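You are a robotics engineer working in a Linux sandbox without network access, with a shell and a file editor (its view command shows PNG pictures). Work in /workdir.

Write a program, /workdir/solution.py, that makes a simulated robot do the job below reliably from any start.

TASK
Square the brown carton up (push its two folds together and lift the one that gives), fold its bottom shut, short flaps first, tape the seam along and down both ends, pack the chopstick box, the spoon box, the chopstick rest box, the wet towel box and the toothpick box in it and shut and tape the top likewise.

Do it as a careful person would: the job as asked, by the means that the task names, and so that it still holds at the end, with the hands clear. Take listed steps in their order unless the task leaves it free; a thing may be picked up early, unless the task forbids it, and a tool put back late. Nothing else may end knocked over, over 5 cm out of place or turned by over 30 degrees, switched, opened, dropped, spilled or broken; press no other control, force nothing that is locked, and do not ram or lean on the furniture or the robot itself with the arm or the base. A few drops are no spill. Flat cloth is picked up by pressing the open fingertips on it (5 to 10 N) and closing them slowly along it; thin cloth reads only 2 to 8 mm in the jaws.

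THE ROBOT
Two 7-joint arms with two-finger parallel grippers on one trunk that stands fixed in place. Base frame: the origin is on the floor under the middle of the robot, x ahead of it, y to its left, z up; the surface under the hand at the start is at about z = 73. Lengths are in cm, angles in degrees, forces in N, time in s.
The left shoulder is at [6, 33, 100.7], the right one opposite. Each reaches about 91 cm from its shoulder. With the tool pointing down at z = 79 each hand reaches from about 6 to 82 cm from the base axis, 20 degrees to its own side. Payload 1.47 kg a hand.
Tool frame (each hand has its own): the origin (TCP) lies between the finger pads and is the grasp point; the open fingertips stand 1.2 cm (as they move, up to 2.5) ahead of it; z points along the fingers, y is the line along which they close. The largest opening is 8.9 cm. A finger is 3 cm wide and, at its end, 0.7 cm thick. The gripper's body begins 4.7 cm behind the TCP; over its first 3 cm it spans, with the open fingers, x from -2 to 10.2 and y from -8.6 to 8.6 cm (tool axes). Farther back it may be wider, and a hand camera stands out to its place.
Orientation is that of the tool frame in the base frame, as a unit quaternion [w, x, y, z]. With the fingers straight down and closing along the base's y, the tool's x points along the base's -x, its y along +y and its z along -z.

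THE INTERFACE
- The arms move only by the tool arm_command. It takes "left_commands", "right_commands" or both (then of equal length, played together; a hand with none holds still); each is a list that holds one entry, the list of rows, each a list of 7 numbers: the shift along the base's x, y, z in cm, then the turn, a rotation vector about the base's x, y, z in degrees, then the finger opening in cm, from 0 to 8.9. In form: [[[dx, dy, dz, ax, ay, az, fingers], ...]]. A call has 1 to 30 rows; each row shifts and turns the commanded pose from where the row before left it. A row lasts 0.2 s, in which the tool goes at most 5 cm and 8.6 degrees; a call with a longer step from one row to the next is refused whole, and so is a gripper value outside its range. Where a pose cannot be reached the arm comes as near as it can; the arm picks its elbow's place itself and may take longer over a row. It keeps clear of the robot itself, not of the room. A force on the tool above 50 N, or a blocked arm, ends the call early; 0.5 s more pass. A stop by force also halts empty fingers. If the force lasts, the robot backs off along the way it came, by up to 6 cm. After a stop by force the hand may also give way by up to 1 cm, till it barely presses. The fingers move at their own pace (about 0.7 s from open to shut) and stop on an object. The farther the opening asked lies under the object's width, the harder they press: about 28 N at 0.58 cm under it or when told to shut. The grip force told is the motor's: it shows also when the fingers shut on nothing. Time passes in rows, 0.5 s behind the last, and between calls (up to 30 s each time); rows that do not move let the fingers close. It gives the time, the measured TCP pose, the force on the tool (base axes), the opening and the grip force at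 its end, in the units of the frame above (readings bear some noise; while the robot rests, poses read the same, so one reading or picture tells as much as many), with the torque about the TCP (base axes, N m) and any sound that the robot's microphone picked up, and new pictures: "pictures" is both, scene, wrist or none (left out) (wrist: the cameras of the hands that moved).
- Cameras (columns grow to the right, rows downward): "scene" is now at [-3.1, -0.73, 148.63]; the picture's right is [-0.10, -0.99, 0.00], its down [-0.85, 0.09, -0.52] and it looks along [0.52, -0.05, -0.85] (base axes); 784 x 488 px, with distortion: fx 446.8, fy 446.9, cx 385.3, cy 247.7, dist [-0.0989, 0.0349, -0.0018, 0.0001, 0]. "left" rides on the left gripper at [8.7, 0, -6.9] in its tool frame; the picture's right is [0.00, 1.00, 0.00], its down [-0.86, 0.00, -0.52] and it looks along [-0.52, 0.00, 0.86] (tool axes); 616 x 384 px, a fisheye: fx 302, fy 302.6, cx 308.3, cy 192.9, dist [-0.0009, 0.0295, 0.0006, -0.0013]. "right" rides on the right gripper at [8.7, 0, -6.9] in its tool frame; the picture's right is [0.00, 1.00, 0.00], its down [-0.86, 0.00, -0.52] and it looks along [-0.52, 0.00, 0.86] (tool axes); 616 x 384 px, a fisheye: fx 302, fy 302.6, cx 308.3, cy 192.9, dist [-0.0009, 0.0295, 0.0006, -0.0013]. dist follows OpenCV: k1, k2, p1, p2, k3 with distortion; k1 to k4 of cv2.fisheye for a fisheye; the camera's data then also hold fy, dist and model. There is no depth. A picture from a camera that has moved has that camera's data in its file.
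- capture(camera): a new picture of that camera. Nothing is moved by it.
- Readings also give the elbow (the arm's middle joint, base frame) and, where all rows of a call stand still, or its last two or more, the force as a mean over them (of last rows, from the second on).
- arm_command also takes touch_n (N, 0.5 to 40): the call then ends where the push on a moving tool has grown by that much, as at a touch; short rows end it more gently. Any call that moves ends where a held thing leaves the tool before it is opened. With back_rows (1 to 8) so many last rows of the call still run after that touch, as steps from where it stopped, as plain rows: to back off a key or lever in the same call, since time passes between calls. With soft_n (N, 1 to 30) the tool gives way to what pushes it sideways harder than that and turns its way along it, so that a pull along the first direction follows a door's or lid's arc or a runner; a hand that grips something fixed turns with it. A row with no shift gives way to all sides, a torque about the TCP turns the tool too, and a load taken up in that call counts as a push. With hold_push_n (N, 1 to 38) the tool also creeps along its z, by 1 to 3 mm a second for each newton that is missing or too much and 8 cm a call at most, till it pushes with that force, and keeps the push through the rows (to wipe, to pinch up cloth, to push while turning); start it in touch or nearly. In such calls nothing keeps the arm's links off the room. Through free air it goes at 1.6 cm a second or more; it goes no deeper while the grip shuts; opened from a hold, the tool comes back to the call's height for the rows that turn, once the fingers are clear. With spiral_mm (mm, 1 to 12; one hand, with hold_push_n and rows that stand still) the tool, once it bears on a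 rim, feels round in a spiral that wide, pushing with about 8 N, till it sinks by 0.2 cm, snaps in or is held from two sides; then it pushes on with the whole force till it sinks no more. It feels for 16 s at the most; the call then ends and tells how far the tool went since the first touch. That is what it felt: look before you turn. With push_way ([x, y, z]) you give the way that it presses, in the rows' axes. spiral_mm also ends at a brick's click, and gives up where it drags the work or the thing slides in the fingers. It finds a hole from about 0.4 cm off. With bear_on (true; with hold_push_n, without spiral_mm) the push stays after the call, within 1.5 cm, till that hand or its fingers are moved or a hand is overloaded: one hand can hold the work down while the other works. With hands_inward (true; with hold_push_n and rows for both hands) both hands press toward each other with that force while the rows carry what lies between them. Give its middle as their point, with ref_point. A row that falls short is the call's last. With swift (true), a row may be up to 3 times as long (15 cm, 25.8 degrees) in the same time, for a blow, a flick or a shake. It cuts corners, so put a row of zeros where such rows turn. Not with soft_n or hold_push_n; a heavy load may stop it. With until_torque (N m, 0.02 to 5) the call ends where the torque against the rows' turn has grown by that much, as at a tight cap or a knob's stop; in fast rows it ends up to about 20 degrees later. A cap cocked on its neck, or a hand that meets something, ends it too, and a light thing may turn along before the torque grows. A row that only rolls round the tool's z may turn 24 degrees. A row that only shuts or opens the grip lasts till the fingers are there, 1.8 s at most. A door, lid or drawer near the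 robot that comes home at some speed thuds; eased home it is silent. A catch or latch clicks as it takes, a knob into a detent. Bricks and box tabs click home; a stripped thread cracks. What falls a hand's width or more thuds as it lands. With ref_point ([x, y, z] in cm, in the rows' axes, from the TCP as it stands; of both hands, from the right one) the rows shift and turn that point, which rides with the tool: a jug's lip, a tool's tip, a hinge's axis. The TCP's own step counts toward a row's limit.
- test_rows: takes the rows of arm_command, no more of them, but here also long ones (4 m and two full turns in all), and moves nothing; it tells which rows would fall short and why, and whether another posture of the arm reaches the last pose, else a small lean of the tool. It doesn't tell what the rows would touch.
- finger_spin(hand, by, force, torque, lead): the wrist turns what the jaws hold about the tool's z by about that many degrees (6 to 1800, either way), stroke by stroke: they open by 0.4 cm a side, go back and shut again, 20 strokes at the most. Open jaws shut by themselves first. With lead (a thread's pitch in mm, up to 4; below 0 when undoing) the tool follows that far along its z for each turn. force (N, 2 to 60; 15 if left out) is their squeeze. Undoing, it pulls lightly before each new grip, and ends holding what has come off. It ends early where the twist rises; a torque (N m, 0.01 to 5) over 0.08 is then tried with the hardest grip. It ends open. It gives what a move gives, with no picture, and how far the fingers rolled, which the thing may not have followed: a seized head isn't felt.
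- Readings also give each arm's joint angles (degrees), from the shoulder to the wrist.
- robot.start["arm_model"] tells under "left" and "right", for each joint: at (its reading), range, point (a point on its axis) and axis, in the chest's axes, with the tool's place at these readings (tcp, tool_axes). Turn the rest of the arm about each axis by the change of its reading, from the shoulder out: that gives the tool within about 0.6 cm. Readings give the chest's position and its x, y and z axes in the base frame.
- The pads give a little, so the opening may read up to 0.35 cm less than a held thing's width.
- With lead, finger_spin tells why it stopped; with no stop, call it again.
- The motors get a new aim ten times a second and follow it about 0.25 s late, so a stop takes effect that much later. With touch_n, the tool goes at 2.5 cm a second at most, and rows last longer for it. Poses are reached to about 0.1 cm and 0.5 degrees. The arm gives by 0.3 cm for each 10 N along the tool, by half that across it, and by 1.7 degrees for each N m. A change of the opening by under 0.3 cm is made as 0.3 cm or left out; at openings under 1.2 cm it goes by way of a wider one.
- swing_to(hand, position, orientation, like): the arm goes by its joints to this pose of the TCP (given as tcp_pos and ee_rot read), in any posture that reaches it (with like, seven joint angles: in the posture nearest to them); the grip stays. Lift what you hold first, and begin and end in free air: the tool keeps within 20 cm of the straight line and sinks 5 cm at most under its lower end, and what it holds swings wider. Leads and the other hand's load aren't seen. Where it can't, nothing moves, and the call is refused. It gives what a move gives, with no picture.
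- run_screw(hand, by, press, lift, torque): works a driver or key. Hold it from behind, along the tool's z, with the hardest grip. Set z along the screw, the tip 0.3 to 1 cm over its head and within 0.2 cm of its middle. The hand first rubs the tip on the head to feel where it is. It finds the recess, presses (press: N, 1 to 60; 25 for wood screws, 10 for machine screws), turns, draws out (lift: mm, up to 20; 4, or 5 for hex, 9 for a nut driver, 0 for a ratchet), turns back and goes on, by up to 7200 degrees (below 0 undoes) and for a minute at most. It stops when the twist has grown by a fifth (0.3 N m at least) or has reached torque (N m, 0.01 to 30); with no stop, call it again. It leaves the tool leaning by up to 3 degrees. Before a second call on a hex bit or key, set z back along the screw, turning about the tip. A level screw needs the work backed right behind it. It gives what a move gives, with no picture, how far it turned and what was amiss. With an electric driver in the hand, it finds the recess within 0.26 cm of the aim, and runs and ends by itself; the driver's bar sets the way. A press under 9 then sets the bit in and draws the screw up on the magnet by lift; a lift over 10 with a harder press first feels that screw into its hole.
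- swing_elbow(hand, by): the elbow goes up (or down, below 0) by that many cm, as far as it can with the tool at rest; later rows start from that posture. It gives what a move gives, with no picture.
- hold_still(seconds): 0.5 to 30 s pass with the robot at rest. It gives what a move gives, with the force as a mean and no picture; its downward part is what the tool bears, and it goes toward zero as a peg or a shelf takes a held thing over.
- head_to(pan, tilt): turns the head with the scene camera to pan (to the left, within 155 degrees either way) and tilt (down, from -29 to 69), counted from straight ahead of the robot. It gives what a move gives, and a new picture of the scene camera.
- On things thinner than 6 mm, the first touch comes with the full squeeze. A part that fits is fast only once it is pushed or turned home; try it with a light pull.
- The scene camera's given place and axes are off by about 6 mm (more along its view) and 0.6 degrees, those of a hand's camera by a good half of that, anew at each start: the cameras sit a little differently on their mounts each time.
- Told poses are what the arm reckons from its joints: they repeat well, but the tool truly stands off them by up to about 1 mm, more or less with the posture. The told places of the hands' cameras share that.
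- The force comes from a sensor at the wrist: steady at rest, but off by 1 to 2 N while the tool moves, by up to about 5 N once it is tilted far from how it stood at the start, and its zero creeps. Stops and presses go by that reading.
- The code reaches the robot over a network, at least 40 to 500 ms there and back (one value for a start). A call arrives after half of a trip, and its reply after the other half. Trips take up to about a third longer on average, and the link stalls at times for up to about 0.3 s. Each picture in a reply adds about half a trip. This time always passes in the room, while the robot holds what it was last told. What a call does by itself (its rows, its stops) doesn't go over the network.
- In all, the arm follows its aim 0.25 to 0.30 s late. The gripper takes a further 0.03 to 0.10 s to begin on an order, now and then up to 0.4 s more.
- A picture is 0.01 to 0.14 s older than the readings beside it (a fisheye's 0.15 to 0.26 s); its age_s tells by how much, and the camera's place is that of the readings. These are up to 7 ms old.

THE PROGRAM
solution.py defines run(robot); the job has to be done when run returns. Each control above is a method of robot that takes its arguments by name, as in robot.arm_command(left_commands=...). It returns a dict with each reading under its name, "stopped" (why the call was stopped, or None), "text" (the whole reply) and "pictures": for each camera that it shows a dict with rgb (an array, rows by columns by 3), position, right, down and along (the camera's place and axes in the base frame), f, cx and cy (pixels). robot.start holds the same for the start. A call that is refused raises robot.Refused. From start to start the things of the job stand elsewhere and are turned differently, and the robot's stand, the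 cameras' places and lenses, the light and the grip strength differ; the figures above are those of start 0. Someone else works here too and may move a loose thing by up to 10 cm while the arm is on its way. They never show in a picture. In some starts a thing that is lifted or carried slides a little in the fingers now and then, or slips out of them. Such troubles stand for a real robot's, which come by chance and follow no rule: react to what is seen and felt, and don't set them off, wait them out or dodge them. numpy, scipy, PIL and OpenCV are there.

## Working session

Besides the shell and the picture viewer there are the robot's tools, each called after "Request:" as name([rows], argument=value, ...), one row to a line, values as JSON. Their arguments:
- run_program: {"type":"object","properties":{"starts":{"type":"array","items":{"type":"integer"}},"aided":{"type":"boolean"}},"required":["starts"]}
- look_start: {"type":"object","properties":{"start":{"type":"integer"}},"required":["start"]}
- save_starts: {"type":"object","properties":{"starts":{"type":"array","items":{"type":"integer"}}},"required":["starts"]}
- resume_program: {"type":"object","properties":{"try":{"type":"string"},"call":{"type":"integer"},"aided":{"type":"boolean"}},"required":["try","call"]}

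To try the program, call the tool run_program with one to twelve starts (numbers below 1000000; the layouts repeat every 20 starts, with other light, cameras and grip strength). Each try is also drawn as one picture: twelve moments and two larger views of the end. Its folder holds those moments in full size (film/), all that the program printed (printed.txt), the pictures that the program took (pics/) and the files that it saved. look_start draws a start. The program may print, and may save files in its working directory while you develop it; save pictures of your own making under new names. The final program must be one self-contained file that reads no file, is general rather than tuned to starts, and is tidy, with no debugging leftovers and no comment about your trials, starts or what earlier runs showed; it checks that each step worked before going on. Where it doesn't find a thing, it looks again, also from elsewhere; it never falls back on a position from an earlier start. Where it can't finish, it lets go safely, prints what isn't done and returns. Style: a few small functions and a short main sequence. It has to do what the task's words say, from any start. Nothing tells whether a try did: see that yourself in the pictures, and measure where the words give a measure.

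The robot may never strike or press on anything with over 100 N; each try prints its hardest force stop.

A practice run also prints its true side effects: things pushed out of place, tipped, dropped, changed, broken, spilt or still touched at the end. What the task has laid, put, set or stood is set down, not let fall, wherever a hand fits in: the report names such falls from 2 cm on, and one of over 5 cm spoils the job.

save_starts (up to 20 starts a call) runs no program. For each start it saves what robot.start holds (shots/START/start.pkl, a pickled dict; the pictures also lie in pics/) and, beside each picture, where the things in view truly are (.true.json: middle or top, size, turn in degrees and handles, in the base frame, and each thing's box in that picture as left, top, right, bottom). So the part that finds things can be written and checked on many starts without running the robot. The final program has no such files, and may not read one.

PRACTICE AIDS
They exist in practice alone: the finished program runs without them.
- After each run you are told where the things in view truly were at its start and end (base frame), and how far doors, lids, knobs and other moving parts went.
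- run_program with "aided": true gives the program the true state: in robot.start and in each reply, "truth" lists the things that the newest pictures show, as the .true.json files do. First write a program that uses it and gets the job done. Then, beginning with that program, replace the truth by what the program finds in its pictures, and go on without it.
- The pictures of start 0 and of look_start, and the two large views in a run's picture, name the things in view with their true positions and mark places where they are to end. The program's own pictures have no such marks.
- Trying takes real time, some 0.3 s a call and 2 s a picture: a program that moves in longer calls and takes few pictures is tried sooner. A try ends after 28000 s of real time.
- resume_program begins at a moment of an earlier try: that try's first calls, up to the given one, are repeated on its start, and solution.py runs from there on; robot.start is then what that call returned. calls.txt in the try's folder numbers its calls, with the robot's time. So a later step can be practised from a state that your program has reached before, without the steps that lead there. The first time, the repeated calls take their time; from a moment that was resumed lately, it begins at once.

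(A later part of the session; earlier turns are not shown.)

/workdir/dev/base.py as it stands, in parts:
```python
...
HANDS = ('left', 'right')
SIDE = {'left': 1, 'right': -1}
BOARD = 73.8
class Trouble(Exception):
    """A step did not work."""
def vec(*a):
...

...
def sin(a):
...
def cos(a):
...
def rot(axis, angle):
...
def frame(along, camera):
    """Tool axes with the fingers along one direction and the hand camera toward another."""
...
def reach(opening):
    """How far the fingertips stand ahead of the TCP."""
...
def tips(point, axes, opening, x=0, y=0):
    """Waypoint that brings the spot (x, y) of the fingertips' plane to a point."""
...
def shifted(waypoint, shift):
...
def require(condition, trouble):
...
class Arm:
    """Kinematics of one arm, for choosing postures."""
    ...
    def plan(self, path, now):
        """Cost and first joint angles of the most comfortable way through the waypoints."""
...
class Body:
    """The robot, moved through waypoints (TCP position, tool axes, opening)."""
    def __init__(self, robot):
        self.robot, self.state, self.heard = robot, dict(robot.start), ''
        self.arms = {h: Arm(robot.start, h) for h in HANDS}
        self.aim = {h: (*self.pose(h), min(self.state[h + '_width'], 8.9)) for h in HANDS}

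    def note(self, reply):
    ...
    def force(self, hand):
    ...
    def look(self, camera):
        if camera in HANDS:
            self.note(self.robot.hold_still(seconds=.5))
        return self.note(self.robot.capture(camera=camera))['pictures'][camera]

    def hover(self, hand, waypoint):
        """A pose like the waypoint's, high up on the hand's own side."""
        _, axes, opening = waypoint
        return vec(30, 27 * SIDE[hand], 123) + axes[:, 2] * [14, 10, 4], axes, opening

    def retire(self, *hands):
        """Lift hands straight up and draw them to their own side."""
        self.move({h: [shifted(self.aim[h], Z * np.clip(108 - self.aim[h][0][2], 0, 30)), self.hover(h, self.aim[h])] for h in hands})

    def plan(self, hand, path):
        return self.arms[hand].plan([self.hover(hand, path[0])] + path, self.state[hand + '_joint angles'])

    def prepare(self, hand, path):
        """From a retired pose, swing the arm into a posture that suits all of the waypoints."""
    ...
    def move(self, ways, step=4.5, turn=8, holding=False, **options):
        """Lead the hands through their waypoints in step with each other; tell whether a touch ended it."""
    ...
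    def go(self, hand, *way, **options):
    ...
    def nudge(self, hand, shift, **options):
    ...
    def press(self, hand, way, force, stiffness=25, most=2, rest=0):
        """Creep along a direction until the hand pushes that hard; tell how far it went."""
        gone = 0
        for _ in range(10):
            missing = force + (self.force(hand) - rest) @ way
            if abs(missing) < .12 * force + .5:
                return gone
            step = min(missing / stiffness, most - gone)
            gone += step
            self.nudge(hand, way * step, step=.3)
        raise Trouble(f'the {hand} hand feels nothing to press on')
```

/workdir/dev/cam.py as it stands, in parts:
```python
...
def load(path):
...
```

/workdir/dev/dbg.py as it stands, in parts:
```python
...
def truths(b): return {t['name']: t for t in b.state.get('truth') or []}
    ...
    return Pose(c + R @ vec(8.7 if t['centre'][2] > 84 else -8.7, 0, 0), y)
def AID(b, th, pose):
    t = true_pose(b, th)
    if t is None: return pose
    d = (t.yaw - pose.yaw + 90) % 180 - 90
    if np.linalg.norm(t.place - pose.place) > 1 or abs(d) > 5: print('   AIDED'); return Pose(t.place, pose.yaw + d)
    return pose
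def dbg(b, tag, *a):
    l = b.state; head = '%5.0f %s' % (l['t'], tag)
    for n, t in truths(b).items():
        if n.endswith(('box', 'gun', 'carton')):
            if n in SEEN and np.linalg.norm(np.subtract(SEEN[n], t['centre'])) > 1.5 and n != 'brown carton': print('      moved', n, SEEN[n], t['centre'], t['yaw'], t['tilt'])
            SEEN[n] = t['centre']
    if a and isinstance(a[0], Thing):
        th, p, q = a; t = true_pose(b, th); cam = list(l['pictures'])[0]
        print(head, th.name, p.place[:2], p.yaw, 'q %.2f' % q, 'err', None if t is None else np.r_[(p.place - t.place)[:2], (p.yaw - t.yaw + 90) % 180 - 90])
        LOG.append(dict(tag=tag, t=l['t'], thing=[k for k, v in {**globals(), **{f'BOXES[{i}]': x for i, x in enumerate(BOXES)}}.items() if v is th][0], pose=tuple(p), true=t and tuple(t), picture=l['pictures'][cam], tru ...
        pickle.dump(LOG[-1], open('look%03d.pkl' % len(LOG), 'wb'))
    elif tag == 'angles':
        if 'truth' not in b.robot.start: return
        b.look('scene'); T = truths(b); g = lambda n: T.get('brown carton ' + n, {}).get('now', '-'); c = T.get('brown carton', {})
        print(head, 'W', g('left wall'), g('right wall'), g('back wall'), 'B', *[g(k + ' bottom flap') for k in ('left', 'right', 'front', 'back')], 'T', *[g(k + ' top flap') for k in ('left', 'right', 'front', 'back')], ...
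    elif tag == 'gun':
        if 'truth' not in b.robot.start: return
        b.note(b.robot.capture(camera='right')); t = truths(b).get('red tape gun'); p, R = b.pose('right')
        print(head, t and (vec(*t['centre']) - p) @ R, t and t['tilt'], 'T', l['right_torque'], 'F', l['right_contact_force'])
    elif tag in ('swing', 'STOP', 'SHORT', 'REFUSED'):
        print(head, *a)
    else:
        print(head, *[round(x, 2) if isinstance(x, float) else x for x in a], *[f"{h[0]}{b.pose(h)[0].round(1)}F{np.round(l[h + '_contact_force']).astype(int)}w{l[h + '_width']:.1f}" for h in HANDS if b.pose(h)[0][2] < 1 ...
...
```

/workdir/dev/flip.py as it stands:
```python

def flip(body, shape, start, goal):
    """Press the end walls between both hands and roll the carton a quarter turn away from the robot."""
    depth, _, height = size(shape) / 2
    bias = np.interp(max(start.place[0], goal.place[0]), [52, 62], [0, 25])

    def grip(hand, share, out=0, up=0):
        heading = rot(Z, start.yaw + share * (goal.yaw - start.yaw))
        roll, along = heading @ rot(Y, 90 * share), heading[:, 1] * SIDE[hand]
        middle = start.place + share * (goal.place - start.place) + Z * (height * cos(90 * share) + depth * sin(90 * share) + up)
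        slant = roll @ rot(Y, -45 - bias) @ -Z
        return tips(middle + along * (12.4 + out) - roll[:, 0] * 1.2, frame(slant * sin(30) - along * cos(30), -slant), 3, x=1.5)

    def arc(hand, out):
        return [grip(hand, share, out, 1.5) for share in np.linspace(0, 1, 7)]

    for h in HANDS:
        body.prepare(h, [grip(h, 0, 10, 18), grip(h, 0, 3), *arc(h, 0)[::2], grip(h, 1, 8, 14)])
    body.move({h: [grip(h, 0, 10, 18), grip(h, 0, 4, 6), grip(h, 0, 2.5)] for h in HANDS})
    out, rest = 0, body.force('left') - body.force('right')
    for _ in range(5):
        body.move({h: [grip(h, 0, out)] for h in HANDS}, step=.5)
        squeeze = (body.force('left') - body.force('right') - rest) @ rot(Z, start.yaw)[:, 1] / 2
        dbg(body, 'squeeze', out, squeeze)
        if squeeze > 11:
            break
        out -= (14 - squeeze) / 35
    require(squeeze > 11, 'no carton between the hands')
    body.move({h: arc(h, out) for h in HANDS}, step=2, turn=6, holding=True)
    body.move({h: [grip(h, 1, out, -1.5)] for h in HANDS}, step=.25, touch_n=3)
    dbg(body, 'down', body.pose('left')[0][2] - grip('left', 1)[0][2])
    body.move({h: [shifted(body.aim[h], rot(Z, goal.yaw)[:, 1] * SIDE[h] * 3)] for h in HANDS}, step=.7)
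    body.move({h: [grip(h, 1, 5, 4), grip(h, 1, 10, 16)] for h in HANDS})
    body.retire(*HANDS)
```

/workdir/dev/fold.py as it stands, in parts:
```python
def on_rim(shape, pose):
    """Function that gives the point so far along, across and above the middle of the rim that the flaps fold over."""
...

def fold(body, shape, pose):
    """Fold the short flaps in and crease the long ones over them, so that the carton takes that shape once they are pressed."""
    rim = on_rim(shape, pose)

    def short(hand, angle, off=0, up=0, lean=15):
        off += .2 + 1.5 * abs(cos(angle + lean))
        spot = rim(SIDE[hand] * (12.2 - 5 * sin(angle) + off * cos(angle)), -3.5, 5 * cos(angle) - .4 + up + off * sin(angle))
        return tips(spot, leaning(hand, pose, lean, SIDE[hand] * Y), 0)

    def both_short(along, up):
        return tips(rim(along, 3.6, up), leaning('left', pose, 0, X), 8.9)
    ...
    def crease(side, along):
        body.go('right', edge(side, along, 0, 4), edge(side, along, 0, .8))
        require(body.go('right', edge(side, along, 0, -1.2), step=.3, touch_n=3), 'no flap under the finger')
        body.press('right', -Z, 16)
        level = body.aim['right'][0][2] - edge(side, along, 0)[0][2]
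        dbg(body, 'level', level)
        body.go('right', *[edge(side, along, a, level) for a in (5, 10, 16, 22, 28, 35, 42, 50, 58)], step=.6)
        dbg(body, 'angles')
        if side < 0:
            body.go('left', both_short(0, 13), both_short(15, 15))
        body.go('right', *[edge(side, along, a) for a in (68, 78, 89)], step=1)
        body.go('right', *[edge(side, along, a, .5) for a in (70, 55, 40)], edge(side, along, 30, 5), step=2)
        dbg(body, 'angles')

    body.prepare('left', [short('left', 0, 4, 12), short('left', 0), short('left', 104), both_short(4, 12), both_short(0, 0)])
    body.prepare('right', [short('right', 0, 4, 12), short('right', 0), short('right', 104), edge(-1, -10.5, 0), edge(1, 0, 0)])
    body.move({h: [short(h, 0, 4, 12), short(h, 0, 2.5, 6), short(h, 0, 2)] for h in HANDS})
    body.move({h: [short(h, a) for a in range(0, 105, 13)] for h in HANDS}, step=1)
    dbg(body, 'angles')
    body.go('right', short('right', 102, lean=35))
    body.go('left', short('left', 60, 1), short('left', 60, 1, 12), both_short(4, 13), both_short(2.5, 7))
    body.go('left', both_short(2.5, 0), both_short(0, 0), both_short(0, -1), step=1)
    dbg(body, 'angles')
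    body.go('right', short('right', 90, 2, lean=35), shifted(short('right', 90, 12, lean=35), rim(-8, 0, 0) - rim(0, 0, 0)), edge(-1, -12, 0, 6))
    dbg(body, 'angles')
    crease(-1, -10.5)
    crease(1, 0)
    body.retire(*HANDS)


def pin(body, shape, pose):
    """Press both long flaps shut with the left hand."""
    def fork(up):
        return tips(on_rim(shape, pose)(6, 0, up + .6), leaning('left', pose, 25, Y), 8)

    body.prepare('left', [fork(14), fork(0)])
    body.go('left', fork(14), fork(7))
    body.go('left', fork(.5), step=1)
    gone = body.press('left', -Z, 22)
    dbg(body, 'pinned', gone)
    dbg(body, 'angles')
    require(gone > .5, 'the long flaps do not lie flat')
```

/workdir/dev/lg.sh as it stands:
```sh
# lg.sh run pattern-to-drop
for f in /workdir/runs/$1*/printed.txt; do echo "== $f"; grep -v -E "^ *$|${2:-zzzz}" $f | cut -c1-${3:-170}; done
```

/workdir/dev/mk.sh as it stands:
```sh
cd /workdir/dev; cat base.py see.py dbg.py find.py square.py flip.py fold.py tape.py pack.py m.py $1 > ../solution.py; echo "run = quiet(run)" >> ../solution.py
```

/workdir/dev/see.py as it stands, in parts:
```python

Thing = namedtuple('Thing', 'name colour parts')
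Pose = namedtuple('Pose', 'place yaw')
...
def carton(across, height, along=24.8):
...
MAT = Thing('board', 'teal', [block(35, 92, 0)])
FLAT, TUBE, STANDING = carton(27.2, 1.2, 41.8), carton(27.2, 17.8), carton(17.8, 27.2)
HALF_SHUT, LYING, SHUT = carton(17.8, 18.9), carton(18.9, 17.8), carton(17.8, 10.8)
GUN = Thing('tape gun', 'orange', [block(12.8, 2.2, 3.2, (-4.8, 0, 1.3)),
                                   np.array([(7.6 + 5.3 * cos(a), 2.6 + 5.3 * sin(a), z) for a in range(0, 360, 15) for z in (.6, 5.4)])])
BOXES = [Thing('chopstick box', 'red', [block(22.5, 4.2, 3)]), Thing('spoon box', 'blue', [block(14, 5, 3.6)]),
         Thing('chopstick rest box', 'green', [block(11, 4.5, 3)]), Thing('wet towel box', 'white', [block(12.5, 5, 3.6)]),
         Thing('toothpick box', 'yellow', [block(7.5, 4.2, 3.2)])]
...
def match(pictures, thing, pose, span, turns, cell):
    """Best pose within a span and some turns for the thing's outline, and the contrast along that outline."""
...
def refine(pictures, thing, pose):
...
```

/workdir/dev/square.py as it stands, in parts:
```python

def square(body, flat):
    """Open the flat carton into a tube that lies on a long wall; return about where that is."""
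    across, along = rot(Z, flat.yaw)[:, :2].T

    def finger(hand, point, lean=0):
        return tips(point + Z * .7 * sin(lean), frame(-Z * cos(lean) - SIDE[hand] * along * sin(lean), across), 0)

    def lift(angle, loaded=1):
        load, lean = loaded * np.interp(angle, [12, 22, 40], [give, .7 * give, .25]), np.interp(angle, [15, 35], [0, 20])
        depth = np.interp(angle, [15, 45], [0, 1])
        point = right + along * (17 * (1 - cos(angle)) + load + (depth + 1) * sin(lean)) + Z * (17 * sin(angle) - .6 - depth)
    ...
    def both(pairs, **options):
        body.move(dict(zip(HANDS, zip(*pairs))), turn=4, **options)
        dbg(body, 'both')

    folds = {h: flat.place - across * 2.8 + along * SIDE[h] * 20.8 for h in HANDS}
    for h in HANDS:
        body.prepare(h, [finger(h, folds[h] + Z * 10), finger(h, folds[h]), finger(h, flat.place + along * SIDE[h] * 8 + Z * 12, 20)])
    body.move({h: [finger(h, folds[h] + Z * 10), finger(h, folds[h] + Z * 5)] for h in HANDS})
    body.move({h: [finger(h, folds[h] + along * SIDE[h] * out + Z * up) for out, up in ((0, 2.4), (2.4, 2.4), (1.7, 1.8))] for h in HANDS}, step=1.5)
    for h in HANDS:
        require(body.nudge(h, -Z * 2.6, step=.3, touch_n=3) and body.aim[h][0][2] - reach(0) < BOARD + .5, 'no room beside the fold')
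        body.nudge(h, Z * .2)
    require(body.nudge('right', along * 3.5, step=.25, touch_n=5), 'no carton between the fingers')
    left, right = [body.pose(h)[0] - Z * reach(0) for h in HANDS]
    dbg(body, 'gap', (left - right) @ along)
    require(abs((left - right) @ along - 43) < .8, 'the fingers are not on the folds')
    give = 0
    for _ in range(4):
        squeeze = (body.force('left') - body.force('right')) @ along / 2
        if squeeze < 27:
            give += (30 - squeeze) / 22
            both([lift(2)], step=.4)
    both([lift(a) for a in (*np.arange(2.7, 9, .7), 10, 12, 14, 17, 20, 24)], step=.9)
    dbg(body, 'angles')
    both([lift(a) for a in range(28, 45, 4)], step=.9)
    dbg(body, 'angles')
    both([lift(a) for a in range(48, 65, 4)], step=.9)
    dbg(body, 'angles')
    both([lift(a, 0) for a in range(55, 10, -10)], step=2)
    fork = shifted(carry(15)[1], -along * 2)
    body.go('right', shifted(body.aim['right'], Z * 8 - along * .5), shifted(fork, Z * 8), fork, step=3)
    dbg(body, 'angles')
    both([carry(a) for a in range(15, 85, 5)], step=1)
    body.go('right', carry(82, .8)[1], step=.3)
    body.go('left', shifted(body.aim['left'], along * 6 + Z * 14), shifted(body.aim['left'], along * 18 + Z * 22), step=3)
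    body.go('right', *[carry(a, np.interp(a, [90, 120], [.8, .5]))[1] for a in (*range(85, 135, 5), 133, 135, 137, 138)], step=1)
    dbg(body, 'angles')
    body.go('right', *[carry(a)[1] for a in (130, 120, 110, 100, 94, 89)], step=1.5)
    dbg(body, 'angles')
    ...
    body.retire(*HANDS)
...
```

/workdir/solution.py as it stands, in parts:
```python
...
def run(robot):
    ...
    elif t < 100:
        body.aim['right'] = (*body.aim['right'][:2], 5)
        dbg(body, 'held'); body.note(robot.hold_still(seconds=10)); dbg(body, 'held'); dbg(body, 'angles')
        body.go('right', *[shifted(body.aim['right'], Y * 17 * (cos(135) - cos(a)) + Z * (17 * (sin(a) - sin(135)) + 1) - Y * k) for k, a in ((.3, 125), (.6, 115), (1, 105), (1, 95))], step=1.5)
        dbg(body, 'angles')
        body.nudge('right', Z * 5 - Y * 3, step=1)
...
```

```bash
cd /workdir; for r in 029 030 031 032 033; do sh dev/lg.sh $r moved 200; done
```

```text
== /workdir/runs/029_start0/printed.txt
0 [ 49.4 -10.7  93.6] [ 0.1 -1.4  8.2] 
  268 gun [ 3.9 -1.7  0.1] 90 T [-0.18, 0.13, 0.25] F [1.2, -2.7, 4.8]
1 [49.7 -9.6 93.6] [ 0.1 -1.3  8.3] rip
  270 gun [ 3.9 -1.7  0.1] 90 T [-0.17, 0.09, 0.22] F [1.2, -2.6, 4.9]
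2 [50.1 -8.7 93.6] [ 0.1 -1.3  8.2] 
  272 gun [ 3.9 -1.8  0.1] 90 T [-0.16, 0.14, 0.22] F [1.2, -2.6, 4.8]
3 [50.4 -7.7 93.6] [ 0.3 -1.   8. ] rip
  274 gun [ 3.9 -1.8  0.1] 90 T [-0.16, 0.08, 0.19] F [1.4, -2.3, 4.6]
4 [50.7 -6.7 93.6] [ 0.1 -1.3  8.2] 
  276 gun [ 3.9 -1.8  0.1] 90 T [-0.17, 0.06, 0.22] F [1.2, -2.6, 4.8]
5 [51.  -5.7 93.6] [-0.1 -1.1  8.4] 
  277 gun [ 3.9 -1.7  0.1] 90 T [-0.16, 0.1, 0.21] F [1.0, -2.4, 5.0]
6 [51.3 -4.8 93.6] [ 0.  -1.3  8.4] 
  279 gun [ 3.9 -1.7  0.1] 90 T [-0.18, 0.09, 0.22] F [1.1, -2.6, 5.0]
7 [51.6 -3.7 93.6] [-0.2 -1.1  8.4] 
  281 gun [ 3.9 -1.8  0. ] 90 T [-0.18, 0.08, 0.2] F [0.9, -2.4, 5.0]
8 [51.9 -2.8 93.6] [-0.1 -1.3  8.4] 
  283 gun [ 3.9 -1.7  0. ] 90 T [-0.18, 0.09, 0.21] F [1.0, -2.6, 5.0]
9 [52.1 -1.8 93.6] [-0.4 -1.2  8.3] 
  285 gun [ 3.9 -1.8  0.1] 90 T [-0.17, 0.07, 0.21] F [0.7, -2.5, 4.9]
10 [52.5 -0.8 93.6] [ 0.1 -1.1  8.2] 
  287 gun [ 3.9 -1.7  0.1] 90 T [-0.18, 0.08, 0.19] F [1.2, -2.4, 4.8]
== /workdir/runs/030_start6/printed.txt
0 [53.6 -1.6 94. ] [ 0.1 -1.   7.6] 
  275 gun [ 4.2 -1.7  0.3] 94 T [-0.25, -0.35, -0.09] F [1.8, -0.2, 2.0]
1 [53.3 -0.8 94. ] [ 0.2 -1.3  8.2] rip
  277 gun [ 4.2 -1.7  0.3] 95 T [-0.26, -0.38, -0.04] F [1.9, -0.5, 2.6]
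2 [52.9  0.4 94. ] [ 0.4 -1.   8.1] 
  278 gun [ 4.1 -1.6  0.3] 95 T [-0.24, -0.33, -0.07] F [2.1, -0.2, 2.5]
3 [52.7  1.3 94. ] [ 0.3 -0.8  7.8] rip
  280 gun [ 4.1 -1.7  0.3] 95 T [-0.23, -0.42, -0.09] F [2.0, 0.0, 2.2]
4 [52.4  2.4 94. ] [ 0.3 -1.   8.6] 
  282 gun [ 4.2 -1.7  0.3] 95 T [-0.26, -0.36, -0.08] F [2.0, -0.2, 3.0]
5 [52.1  3.3 94. ] [ 0.3 -1.   8.7] rip
  283 gun [ 4.2 -1.7  0.3] 94 T [-0.27, -0.31, -0.1] F [2.0, -0.2, 3.1]
6 [51.8  4.3 94. ] [ 0.7 -0.7  8.1] 
  285 gun [ 4.1 -1.7  0.3] 94 T [-0.26, -0.36, -0.11] F [2.4, 0.1, 2.5]
7 [51.5  5.3 94. ] [ 0.2 -1.   8.1] rip
  287 gun [ 4.2 -1.7  0.3] 95 T [-0.26, -0.33, -0.07] F [1.9, -0.2, 2.5]
8 [51.1  6.2 94. ] [ 0.2 -0.9  7.4] 
  288 gun [ 4.2 -1.7  0.4] 94 T [-0.24, -0.39, -0.08] F [1.9, -0.1, 1.8]
9 [50.9  7.3 94. ] [ 0.4 -0.6  8. ] rip
  290 gun [ 4.1 -1.7  0.3] 94 T [-0.25, -0.36, -0.13] F [2.1, 0.2, 2.4]
10 [50.6  8.2 94. ] [ 0.4 -1.3  8. ] 
  291 gun [ 4.2 -1.7  0.3] 95 T [-0.24, -0.44, -0.01] F [2.1, -0.5, 2.4]
== /workdir/runs/031_start6/printed.txt
5 4.530000000000001   251 gun [ 3.9 -1.8  0.1] 5 T [-0.09, 0.11, -0.01] F [-0.5, -0.2, -3.2]
10 6.329999999999998   254 gun [ 4.  -1.8  0.1] 11 T [-0.12, 0.09, -0.01] F [0.1, -0.1, -3.4]
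15 8.0   257 gun [ 4.  -1.8  0.2] 16 T [-0.17, -0.03, -0.03] F [-1.4, 0.2, -2.2]
20 9.530000000000001   260 gun [ 4.  -1.8  0.2] 21 T [-0.08, 0.07, -0.01] F [-1.0, -0.2, -2.9]
25 10.990000000000009   262 gun [ 4.  -1.8  0.2] 27 T [-0.05, -0.12, 0.0] F [-2.5, -0.1, -1.1]
30 12.39   265 gun [ 4.  -1.7  0.2] 32 T [-0.12, -0.07, -0.01] F [-0.1, -0.3, -3.1]
35 13.600000000000009   268 gun [ 4.  -1.7  0.2] 37 T [-0.06, -0.15, -0.01] F [-0.2, -0.5, -3.1]
40 14.870000000000005   271 gun [ 4.  -1.8  0.3] 43 T [-0.11, -0.02, -0.04] F [-1.1, -0.4, -2.2]
  274 gun [ 4.1 -1.7  0.3] 54 T [-0.01, 0.08, -0.06] F [-1.9, -0.1, -0.5]
60 18.38000000000001   276 gun [ 4.1 -1.7  0.3] 64 T [-0.02, 0.09, -0.13] F [-0.6, -1.2, -4.3]
== /workdir/runs/032_start1/printed.txt
   80 held l[63.6 38.2 98.5]F[0 0 0]w0.0 r[63.   6.4 87.7]F[-5 -6 11]w5.1
   91 held l[63.7 38.2 98.5]F[0 0 0]w0.0 r[63.1  6.5 87.7]F[-3 -4 10]w5.1
   91 angles W - 135.0 45.0 B - -0.0 0.1 0.0 T - -0.0 0.0 0.0 [66.2, 6.7, 74.0] -92.0 0
   95 angles W 93.5 93.5 86.5 B - -0.0 0.4 0.0 T - - 0.0 0.0 [66.1, 6.5, 74.0] -91.0 0
  101 angles W 93.4 93.4 86.6 B 0.0 -0.0 - 0.0 T 0.0 - - 0.0 [66.1, 6.5, 74.0] -91.0 0
  106 angles W 93.4 93.4 86.6 B 0.0 -0.0 - 0.0 T 0.0 - - 0.0 [66.1, 6.5, 74.0] -91.0 0
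  110 angles W 93.4 93.4 86.6 B 0.0 -0.0 - 0.0 T 0.0 - - 0.0 [66.1, 6.5, 74.0] -91.0 0
== /workdir/runs/033_start0/printed.txt
27.9 [0.01, 0.02, 0.0] {'name': 'chopstick box', 'centre': [47.3, -44.5, 75.9], 'size': [22.5, 4.2, 3.0], 'yaw': 167.0, 'tilt': 0, 'foot_top_z': [74.4, 77.4]}
  438 up r[ 47.1 -44.4  78.1]F[ 0  0 -2]w4.2
28.0 [0.0, 0.03, -0.01] {'name': 'chopstick box', 'centre': [47.3, -44.4, 76.5], 'size': [22.5, 4.2, 3.0], 'yaw': 167.0, 'tilt': 0, 'foot_top_z': [75.0, 78.0]}
  441 up r[ 47.  -44.4  78.6]F[ 0  0 -2]w4.2
27.4 [-0.02, 0.02, -0.01] {'name': 'chopstick box', 'centre': [47.3, -44.4, 77.4], 'size': [22.5, 4.2, 3.0], 'yaw': 167.0, 'tilt': 0, 'foot_top_z': [75.9, 78.9]}
  444 up r[ 47.  -44.4  79.6]F[ 0  0 -3]w4.2
27.9 [0.01, 0.03, -0.01] {'name': 'chopstick box', 'centre': [47.3, -44.5, 79.4], 'size': [22.5, 4.2, 3.0], 'yaw': 167.0, 'tilt': 0, 'foot_top_z': [77.9, 80.9]}
  447 up r[ 47.  -44.4  81.6]F[ 0  0 -3]w4.2
28.2 [0.03, 0.04, 0.0] {'name': 'chopstick box', 'centre': [47.3, -44.5, 83.4], 'size': [22.5, 4.2, 3.0], 'yaw': 167.0, 'tilt': 0, 'foot_top_z': [81.9, 84.9]}
  451 up r[ 47.1 -44.4  85.6]F[ 0  0 -2]w4.2
27.8 [0.0, 0.04, -0.01] {'name': 'chopstick box', 'centre': [47.3, -44.5, 91.4], 'size': [22.5, 4.2, 3.0], 'yaw': 167.0, 'tilt': 0, 'foot_top_z': [89.9, 92.9]}
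  455 up r[ 47.  -44.4  93.6]F[ 0  0 -2]w4.2
```

```bash
cd /workdir; cat > dev/t2.py <<'E'
exec(open('/workdir/dev/base.py').read()+open('/workdir/dev/see.py').read())
import pickle
np.set_printoptions(precision=0, suppress=True, linewidth=200)
st=pickle.load(open('/workdir/shots/0/start.pkl','rb')); A={h:Arm(st,h) for h in HANDS}
def hover(hand,w): return vec(30, 27 * SIDE[hand], 123) + w[1][:, 2] * [14, 10, 4], w[1], w[2]
def cost(shape,start,goal,bias,hand,sl=30):
    depth,_,height=np.ptp(shape.parts[0],axis=0)/2
    def grip(share,out=0,up=0):
        roll, along = rot(Y, 90 * share), Y * SIDE[hand]
        middle = start + share * (goal - start) + Z * (height * cos(90 * share) + depth * sin(90 * share) + up)
        slant = roll @ rot(Y, -45 - bias) @ -Z
        return tips(middle + along * (12.4 + out) - roll[:, 0] * 1.2, frame(slant * sin(sl) - along * cos(sl), -slant), 3, x=1.5)
    path=[grip(0,10,18),grip(0,3),*[grip(s,0,1.5) for s in np.linspace(0,1,4)],grip(1,8,14)]
    return A[hand].plan([hover(hand,path[0])]+path,np.zeros(7))[0]
for s,g in (((66,6),(59,0)),((59,0),(59,0)),((50,17),(53,9)),((53,9),(53,9)),((45,-7),(50,-7)),((40,5),(45,0))):
    for shape in (TUBE,LYING):
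        print(s,g,*[[round(cost(shape,vec(*s,BOARD),vec(*g,BOARD),b,h,sl)) if np.isfinite(cost(shape,vec(*s,BOARD),vec(*g,BOARD),b,h,sl)) else -1 for h in HANDS] for b,sl in ((0,30),(10,30),(0,38))])
E
time python3 dev/t2.py
```

```text
(66, 6) (59, 0) [20, 21] [25, 25] [18, 18]
(66, 6) (59, 0) [20, 21] [25, 26] [18, 18]
(59, 0) (59, 0) [20, 20] [24, 24] [16, 16]
(59, 0) (59, 0) [20, 20] [24, 24] [16, 16]
(50, 17) (53, 9) [18, 19] [25, 24] [15, 16]
(50, 17) (53, 9) [18, 19] [25, 25] [16, 16]
(53, 9) (53, 9) [17, 19] [23, 24] [16, 15]
(53, 9) (53, 9) [17, 19] [23, 24] [16, 16]
(45, -7) (50, -7) [22, 19] [30, 25] [24, 23]
(45, -7) (50, -7) [22, 19] [30, 25] [24, 23]
(40, 5) (45, 0) [28, 30] [32, 36] [34, 32]
(40, 5) (45, 0) [28, 30] [32, 36] [34, 32]
real	0m12.865s
user	0m12.910s
sys	0m0.072s
```

```bash
cd /workdir; python3 - <<'E'
def sub(f,a,b):
    s=open('dev/'+f).read(); assert a in s,(f,a); open('dev/'+f,'w').write(s.replace(a,b))
sub('base.py',"""        self.aim = {h: (*self.pose(h)""","""        self.mount = {h: np.zeros(3) for h in HANDS}
        self.aim = {h: (*self.pose(h)""")
sub('base.py',"""        if camera in HANDS:
            self.note(self.robot.hold_still(seconds=.5))
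        return self.note(self.robot.capture(camera=camera))['pictures'][camera]
""","""        if camera in HANDS:
            self.wait(.5)
        picture = self.note(self.robot.capture(camera=camera))['pictures'][camera]
        error = self.pose(camera)[1] @ self.mount[camera] if camera in HANDS else 0
        self.picture = {**picture, 'position': vec(*picture['position']) + error}
        return self.picture

    def wait(self, seconds):
        self.note(self.robot.hold_still(seconds=seconds))

    def grip(self, hand, opening):
        \"\"\"Move the fingers alone; tell how wide they stand.\"\"\"
        self.go(hand, *[(*self.aim[hand][:2], opening)] * 3)
        return self.state[hand + '_width']
""")
sub('base.py',"""        for _ in range(10):
            missing = force + (self.force(hand) - rest) @ way
            if abs(missing) < .12 * force + .5:
                return gone
            step = min(missing / stiffness, most - gone)
            gone += step
            self.nudge(hand, way * step, step=.3)
        raise Trouble(f'the {hand} hand feels nothing to press on')""","""        for _ in range(10):
            missing = force + (self.force(hand) - rest) @ way
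            step = min(missing / stiffness, most - gone)
            if abs(missing) < .1 * force + .3 or abs(step) < .01:
                break
            gone += step
            self.nudge(hand, way * step, step=.3)
        dbg(self, 'press', hand, force, force - missing, gone)
        require(missing < .45 * force, f'the {hand} hand feels nothing to press on')
        return gone""")
sub('square.py','''def square(body, flat):
    """Open the flat carton into a tube that lies on a long wall; return about where that is."""
''','''def square(body, board):
    """Open the flat carton into a tube that lies on a long wall; return about where that is."""
    flat = measure(body, FLAT, board)
''')
sub('square.py',"""        require(body.nudge(h, -Z * 2.6, step=.3, touch_n=3) and body.aim[h][0][2] - reach(0) < BOARD + .5, 'no room beside the fold')
        body.nudge(h, Z * .2)
""","""        body.nudge(h, -Z * 2.6, step=.3, touch_n=6)
        dbg(body, 'board', h)
        require(abs(body.pose(h)[0][2] - reach(0) - BOARD) < .5, 'no room beside the fold')
        body.nudge(h, Z * .2)
""")
sub('square.py',"""    body.move({h: [finger(h, folds[h] + along * SIDE[h] * out + Z * up) for out, up in ((0, 2.4), (2.4, 2.4), (1.7, 1.8))] for h in HANDS}, step=1.5)
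""","""    require(not body.move({h: [finger(h, folds[h] + Z * 2.4)] for h in HANDS}, touch_n=6), 'something lies on the folds')
    body.move({h: [finger(h, folds[h] + along * SIDE[h] * out + Z * up) for out, up in ((2.8, 2.4), (1.6, 1.8))] for h in HANDS}, step=1)
""")
sub('square.py',"""    dbg(body, 'angles')
    body.go('right', *[carry(a)[1] for a in (130""","""    body.wait(9)
    body.go('right', *[carry(a)[1] for a in (130""")
s=open('dev/square.py').read()
s=s.replace("""    both([lift(a) for a in (*np.arange(2.7, 9, .7), 10, 12, 14, 17, 20, 24)], step=.9)
    dbg(body, 'angles')
    both([lift(a) for a in range(28, 45, 4)], step=.9)
    dbg(body, 'angles')
    both([lift(a) for a in range(48, 65, 4)], step=.9)
""","""    both([lift(a) for a in (*np.arange(2.7, 9, .7), 10, 12, 14, 17, 20, 24)], step=.9)
    both([lift(a) for a in range(28, 65, 4)], step=.9)
""").replace("""fork, step=3)
    dbg(body, 'angles')
""","""fork, step=3)
""").replace("""step=1.5)
    dbg(body, 'angles')
""","""step=1.5)
""").replace("""    body.wait(9)
""","""    dbg(body, 'held')
    body.wait(9)
""")
open('dev/square.py','w').write(s)
sub('flip.py','''def flip(body, shape, start, goal):
    """Press the end walls between both hands and roll the carton a quarter turn away from the robot."""
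    depth, _, height = size(shape) / 2
    bias = np.interp(max(start.place[0], goal.place[0]), [52, 62], [0, 25])
''','''def flip(body, shape, around, goal):
    """Press the end walls between both hands and roll the carton a quarter turn away from the robot."""
    start = measure(body, shape, around)
    depth, _, height = size(shape) / 2
''')
sub('flip.py',"-45 - bias","-45")
sub('flip.py',"""    body.move({h: [grip(h, 0, 10, 18), grip(h, 0, 4, 6), grip(h, 0, 2.5)] for h in HANDS})
    out, rest = 0, body.force('left') - body.force('right')
    for _ in range(5):
        body.move({h: [grip(h, 0, out)] for h in HANDS}, step=.5)
""","""    body.move({h: [grip(h, 0, 10, 18), grip(h, 0, 9, 11)] for h in HANDS})
    require(not body.move({h: [grip(h, 0, 6, 2), grip(h, 0, 3)] for h in HANDS}, touch_n=12), 'something is in the way of the hands')
    out, rest = -.4, body.force('left') - body.force('right')
    for _ in range(6):
        body.move({h: [grip(h, 0, out)] for h in HANDS}, step=.5)
""")
sub('flip.py',"(14 - squeeze) / 35","(14 - squeeze) / 24")
sub('fold.py','''def fold(body, shape, pose):
    """Fold the short flaps in and crease the long ones over them, so that the carton takes that shape once they are pressed."""
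''','''def fold(body, before, shape, around):
    """Fold the short flaps in and crease the long ones over them, so that the carton takes that shape once they are pressed."""
    pose = measure(body, before, around)
''')
s=open('dev/fold.py').read()
s=s.replace("""step=.6)
        dbg(body, 'angles')
""","""step=.6)
""").replace("""    body.go('left', both_short(2.5, 0), both_short(0, 0), both_short(0, -1), step=1)
    dbg(body, 'angles')
""","""    body.go('left', both_short(2.5, 0), both_short(0, 0), both_short(0, -1), step=1)
""").replace("""        dbg(body, 'level', level)
""","").replace("""    dbg(body, 'pinned', gone)
""","")
open('dev/fold.py','w').write(s)
E
cat > dev/find.py <<'E'


def size(thing):
    return np.ptp(thing.parts[0], axis=0)


def find(body, thing, around, span=15, turns=np.arange(-30, 31, 5), hands=('right',)):
    """Search for a thing with the head camera, and failing that with the hands' cameras over the board."""
    pose, contrast = match([body.look('scene')], thing, around, span, turns, .6)
    dbg(body, 'find', thing, pose, contrast)
    for hand in hands:
        if contrast < (.5 if thing in BOXES else .3):
            view = viewpoint(MAT, Pose(around.place + Y * SIDE[hand] * span / 2 + Z * 10, 0))
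            body.prepare(hand, [view])
            body.go(hand, view)
            other = match([body.look(hand)], thing, around, span, turns, .6)
            dbg(body, 'find again', thing, *other)
            pose, contrast = max((pose, contrast), other, key=lambda found: found[1])
            body.retire(hand)
    pose = AID(body, thing, pose, 4)
    require(contrast >= .25, f'the {thing.name} is not to be seen')
    return pose


def viewpoint(thing, pose, camera=X):
    """Waypoint that puts a hand's camera over a thing, with the fingers out of the way."""
    corners = np.concatenate(thing.parts) @ rot(Z, pose.yaw).T
    axes = frame(camera * sin(15) - Z * cos(15), camera)
    eye = pose.place + (corners.max(0) + corners.min(0)) * [.5, .5, 0] + Z * (corners[:, 2].max() + np.clip(np.ptp(corners @ camera) + 10, 22, 32))
    return eye - axes @ vec(8.7, 0, -6.9), axes, 8.9


def survey(body, hand, thing, pose, camera=X):
    """Measure a thing's pose from straight above, following it if it has been moved."""
    for _ in range(3):
        body.go(hand, viewpoint(thing, pose, camera))
        picture, before = body.look(hand), pose
        pose, contrast = refine([picture], thing, match([picture], thing, pose, 12, np.arange(-30, 31, 5), .5)[0])
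        dbg(body, 'survey', thing, pose, contrast)
        pose = AID(body, thing, pose)
        if np.linalg.norm(pose.place - before.place) < 3:
            return pose
    raise Trouble(f'the {thing.name} is not where it was seen')


def measure(body, shape, around):
    """Find the carton and survey it with the right hand, which ends retired."""
    pose = find(body, shape, around)
    body.prepare('right', [viewpoint(shape, pose)])
    pose = survey(body, 'right', shape, pose)
    body.retire('right')
    return pose


def find_gun(body, board):
    return find(body, GUN, Pose(board.place - Y * 30, 0), 25)


def find_box(body, box, board):
    return find(body, box, board, 52, np.arange(-90, 90, 6), HANDS)


def calibrate(body, hand, board):
    """Learn how far a hand's camera sits off its told place, by surveying one thing with the hand turned to either side."""
    thing, pose = (GUN, find_gun(body, board)) if hand == 'right' else (BOXES[1], find_box(body, BOXES[1], board))
    body.prepare(hand, [viewpoint(thing, pose, camera) for camera in (Y, X, -Y)])
    first = survey(body, hand, thing, pose, Y)
    body.go(hand, viewpoint(thing, first))
    error = (first.place - survey(body, hand, thing, first, -Y).place) / 2
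    require(np.linalg.norm(error) < 1.5, f'the {thing.name} has moved')
    body.mount[hand] += error @ body.pose(hand)[1]
    dbg(body, 'mount', hand, body.mount[hand] * 10)
    body.go(hand, viewpoint(thing, first))
    body.retire(hand)
E
cat > dev/tape.py <<'E'


def gun_grip(gun, opening, up=0, ahead=0):
    heading = rot(Z, gun.yaw)[:, 0]
    return gun.place + heading * ahead + Z * (3 + up), frame(-Z, heading), opening


def tipping(gun):
    """Way that tips the gun up on its nose: held level, its weight would turn it in the jaws."""
    grips = {a: gun_grip(gun, 0, 18.4 * sin(a) + 3.1 * (cos(a) - 1), min(0, 46 - gun.place[0]) * a / 68) for a in range(4, 69, 4)}
    return [(place, axes @ rot(Y, -a), 0) for a, (place, axes, _) in grips.items()]


def take_gun(body, board):
    """Slide the jaws up the handle as far as the roll and pick the gun up there; return where it lay."""
    gun = find_gun(body, board)
    body.prepare('right', [viewpoint(GUN, gun), gun_grip(gun, 6), tipping(gun)[-1]])
    gun = survey(body, 'right', GUN, gun)
    body.go('right', gun_grip(gun, 6, 10, -1.5), gun_grip(gun, 6, 7, -1.5))
    require(not body.go('right', gun_grip(gun, 6, .6, -1.5), step=.6, touch_n=5), 'something is in the way of the handle')
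    body.grip('right', 2.8)
    body.go('right', *[gun_grip(gun, 2.8, .6, a) for a in (1.6, 1.6, .8)], gun_grip(gun, 2.8, 0, .8), step=.6)
    if not 1.7 < body.grip('right', 0) < 2.7:
        body.grip('right', 6)
        raise Trouble('the handle is not in the jaws')
    dbg(body, 'grip', body.state['right_finger_force'])
    body.go('right', *tipping(gun), step=1.5, holding=True)
    dbg(body, 'gun')
    return gun


def put_gun(body, gun):
    way = [shifted(waypoint, Z * .7) for waypoint in tipping(gun)[::-1]]
    body.go('right', shifted(way[0], Z * 15), shifted(way[0], Z * 4), holding=True)
    body.go('right', *way, gun_grip(gun, 0, 1), step=1.5)
    body.go('right', gun_grip(gun, 0, -1), step=.3, touch_n=6)
    dbg(body, 'gun down', body.aim['right'][0][2] - gun_grip(gun, 0)[0][2])
    body.grip('right', 6)
    body.retire('right')


def tape(body, shape, pose, laid):
    """Roll one strip up the right end, along the seam and down the left end, the left hand holding the carton.

    The stretches on which tape is heard to come off the roll are added to laid."""
    rim, along = on_rim(shape, pose), rot(Z, pose.yaw)[:, 1]

    def roller(place, up, tilt=0):
        down, behind = -Z * cos(tilt) - along * sin(tilt), Z * sin(tilt) - along * cos(tilt)
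        return rim(place, 0, up) - down * 18.25 + behind * 3.35, frame(np.cross(behind, down), down), 0

    def roll(stretch, *way):
        body.go('right', *way, holding=True, step=.8, turn=4)
        dbg(body, 'roll', stretch, body.pose('right')[0] + body.pose('right')[1] @ vec(18.25, 3.35, 0) - rim(0, 0, 0), body.heard)
        if 'rip' in body.heard:
            laid.add(stretch)
        require(stretch in laid, 'the tape does not take')
        torn.append('snap' in body.heard)
        body.heard = ''

    def finger(place, out, up, lean=0):
        return tips(rim(place, out, up), rot(Z, pose.yaw) @ frame(X * sin(lean) - Z * cos(lean), X), 0)

    aside, torn, back = vec(45, pose.place[1] - 32, 110), [], []
    turning = [(aside, rot(Z, 90) @ rot(Y, 70) @ frame(-Z, X), 0), (aside, rot(Z, -25) @ frame(X, -Z), 0), roller(-19, 4)]
    over = [finger(42, 5, 25, 30), finger(22, 8, 29, 40), finger(0, 4, 24, 20), finger(-3, 0, 3)]
    body.go('right', shifted(body.aim['right'], Z * 15), *turning, holding=True)
    try:
        body.go('right', roller(-17, -2, -25), roller(-16, -6, -25), roller(-14.6, -6, -25), step=2, holding=True)
        dbg(body, 'gun')
        rest, body.heard = body.force('right'), ''
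        wall = -14.6 + body.press('right', along, 6.5, 7, 3.5, rest)
        roll(0, roller(wall, 0, -25))
        body.go('right', roller(-13.1, 1.3, -15), roller(-12.2, 2.1, 5), roller(-11.2, 2, 15), step=1, turn=4)
        level = 2
        for stretch, place, tilt in ((1, -7, 15), (2, -2, 15), (3, 4, 30), (4, 10, 50)):
            level -= body.press('right', -Z, 7.5, 25 - tilt / 4, 1.6, rest)
            if stretch == 3:
                body.go('left', shifted(body.aim['left'], Z * 3), shifted(body.aim['left'], Z * 12 + along * 12), over[0])
            roll(stretch, roller(place, level, tilt))
        back = over[::-1]
        body.go('left', *over[1:], finger(-3, 0, 1.2))
        body.press('left', -Z, 18, most=2.5)
        level -= body.press('right', -Z, 7, 12, 1.2, rest)
        body.go('right', roller(12.4, level, 55), roller(13.6, 1.2, 60), roller(14.3, 0, 60), roller(14.2, -.6, 60), step=.7, turn=4)
        wall = 14.2 - body.press('right', -along, 6, 10, 2.4, rest)
        dbg(body, 'corner', body.heard)
        roll(5, roller(wall, -6, 60))
        dbg(body, 'gun')
    finally:
        outward = along * np.sign((body.aim['right'][0] - pose.place) @ along)
        body.nudge('right', outward * 2 + Z, step=1)
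        body.go('left', *back)
        body.retire('left')
        body.go('right', shifted(body.aim['right'], Z * 10), roller(-5, 6, 10), *turning[::-1])
    return not any(torn)


def seal(body, shape, around, board, laid):
    """Pin the long flaps down and tape them."""
    pose = measure(body, shape, around)
    pin(body, shape, pose)
    body.prepare('right', [viewpoint(shape, pose)])
    pose = survey(body, 'right', shape, pose)
    body.retire('right')
    gun, again = take_gun(body, board), bool(laid)
    try:
        whole = tape(body, shape, pose, laid)
    finally:
        if body.state['right_width'] > 1:
            put_gun(body, gun)
    require(whole or again, 'the strip has a gap')
E
cat > dev/pack.py <<'E'


def pack(body, box, slot, around, board):
    """Set a box down lengthwise in the open carton, then push it to a long wall if its slot says so."""
    along, side, floor = slot
    _, width, height = size(box)
    hold, aside = .7 if box is BOXES[0] else height - 1.8, min(0, 5 - abs(along))

    def inside(across, up, opening, lean=0):
        axes = rot(Z, pose.yaw) @ frame(X * across * lean - Z * 15, Y if along <= 0 else -Y)
        return tips(pose.place + rot(Z, pose.yaw) @ vec(across, along, floor + up), axes, opening, x=aside)

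    def grip(up, opening, turn):
        outward = (spot.place - vec(6, 33 * SIDE[hand], BOARD)) * [1, 1, 0]
        lean = np.interp(np.linalg.norm(outward), [66, 78], [0, 22])
        axes = rot(np.cross(outward, Z), lean) @ frame(-Z, rot(Z, spot.yaw + turn)[:, 0])
        return tips(spot.place + Z * (hold + up), axes, opening, x=aside)

    def way(turn):
        return [viewpoint(box, spot), grip(0, width, turn), grip(20, width, turn), inside(0, 22, width), inside(0, 0, width)]

    def carry(*way, **options):
        return body.go(hand, *[(*waypoint[:2], 0) for waypoint in way], holding=True, **options)

    pose, spot = measure(body, HALF_SHUT, around), find_box(body, box, board)
    hand = 'left' if spot.place[1] > pose.place[1] else 'right'
    turn = min((0, 180), key=lambda turn: body.plan(hand, way(turn))[0])
    body.prepare(hand, way(turn))
    spot = survey(body, hand, box, spot)
    body.go(hand, grip(12, width + 2, turn), grip(5, width + 2, turn))
    require(not body.go(hand, grip(0, width + 2, turn), step=.6, touch_n=4), f'something is in the way of the {box.name}')
    body.go(hand, grip(0, width, turn)[:2] + (width + 2,))
    if not height - .6 < body.grip(hand, 0) < width + .6:
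        body.grip(hand, width + 2)
        raise Trouble(f'the {box.name} is not in the jaws')
    dbg(body, 'grip')
    carry(grip(4, width, turn), step=1)
    carry(grip(23, width, turn), inside(side, hold + 23 - floor, width), inside(side, hold + 20 - floor, width), step=3)
    dbg(body, 'box', box.name, hand)
    carry(inside(side, hold - 1, width), step=.5, touch_n=4)
    gap = body.aim[hand][0][2] - inside(side, hold, width)[0][2]
    dbg(body, 'set down', gap)
    if gap > 2.5:
        carry(inside(side, hold + 23 - floor, width), grip(23, width, turn), grip(3, width, turn), step=3)
        carry(grip(-1, width, turn), step=.5, touch_n=4)
    body.grip(hand, width + .7)
    require(gap <= 2.5, f'the {box.name} does not go in')
    body.go(hand, inside(side, height + 1.5, width + .7), step=1)
    if abs(side) == 1:
        behind, wall = side * (-.6 - width / 2), side * (7.7 - width)
        body.go(hand, *[inside(behind, height + 1.5, 0, 1)] * 3, inside(behind, 1.4, 0, 1), inside(wall, 1.4, 0, 1), step=.7)
        dbg(body, 'pushed')
        body.go(hand, inside(0, 4, 0), step=1)
    body.go(hand, inside(0, 23 - floor, body.aim[hand][2]))
    dbg(body, 'box', box.name, hand)
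    body.retire(hand)
E
cat > dev/m.py <<'E'


SLOTS = [(0, 1, .8), (4.2, -1, .8), (-5.2, 0, .8), (-4.6, 0, 3.8), (6.5, .4, .8)]


def attempt(body, step, *args):
    """Run a step, each of which begins by looking, up to three times."""
    for remaining in (2, 1, 0):
        try:
            return step(body, *args)
        except Trouble as trouble:
            print(f'TROUBLE {step.__name__}: {trouble}')
            dbg(body, 'angles')
            body.retire(*HANDS)
            if not remaining:
                raise


def run(robot):
    body = Body(robot)
    body.retire(*HANDS)
    board = find(body, MAT, Pose(vec(50, 0, BOARD), 0), 25)
    place = np.clip(vec(53, 0, BOARD), board.place - [7, 6, 0], board.place + [5, 5, 0])
    spot = Pose(place, max(0, 1.2 * place[1]))
    for hand in HANDS:
        attempt(body, calibrate, hand, board)
    tube = attempt(body, square, board)
    attempt(body, flip, TUBE, tube, spot)
    attempt(body, fold, STANDING, HALF_SHUT, spot)
    attempt(body, seal, HALF_SHUT, spot, board, set())
    attempt(body, flip, HALF_SHUT, spot, spot)
    attempt(body, flip, LYING, spot, spot)
    for box, slot in zip(BOXES, SLOTS):
        attempt(body, pack, box, slot, spot, board)
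    attempt(body, fold, HALF_SHUT, SHUT, spot)
    attempt(body, seal, SHUT, spot, board, set())
    measure(body, SHUT, spot)
    dbg(body, 'angles')
    print('DONE')
E
python3 - <<'E'
def sub(f,a,b):
    s=open('/workdir/dev/'+f).read(); assert a in s,(f,a); open('/workdir/dev/'+f,'w').write(s.replace(a,b))
sub('dbg.py',"def AID(b, th, pose):","def AID(b, th, pose, tol=1.5):")
sub('dbg.py',"> 1 or abs(d) > 5: print('   AIDED')","> tol or abs(d) > 5 * tol: print('   AIDED')")
sub('dbg.py',"picture=l['pictures'][cam]","picture=b.picture")
sub('dbg.py',"    elif tag in ('swing'","""    elif tag == 'box':
        if 'truth' not in b.robot.start: return
        b.look(a[1]); t = truths(b).get(a[0]); c = truths(b).get('brown carton inside', {})
        print(head, a[0], t and (t['centre'], t['yaw'], t['tilt']), 'tcp', b.pose(a[1])[0], 'carton', c.get('centre', c.get('top')), c.get('yaw'))
    elif tag == 'press': print(head, a[0], a[1], np.round(a[2:], 1))
    elif tag in ('swing'""")
sub('dbg.py',"and n != 'brown carton': print","and n != 'brown carton' and t['centre'][2] < 77.5: print")
sub('see.py',"Thing = namedtuple('Thing', 'name colour parts')","Thing = namedtuple('Thing', 'name colour parts')")
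sub('find.py',"(.5 if thing in BOXES else .3)","(.5 if 'box' in thing.name else .3)")
E
sh dev/mk.sh; python3 -c "import ast;ast.parse(open('/workdir/solution.py').read())"; python3 -m pyflakes solution.py 2>&1 | head
```

```text
python3.13: No module named pyflakes
```

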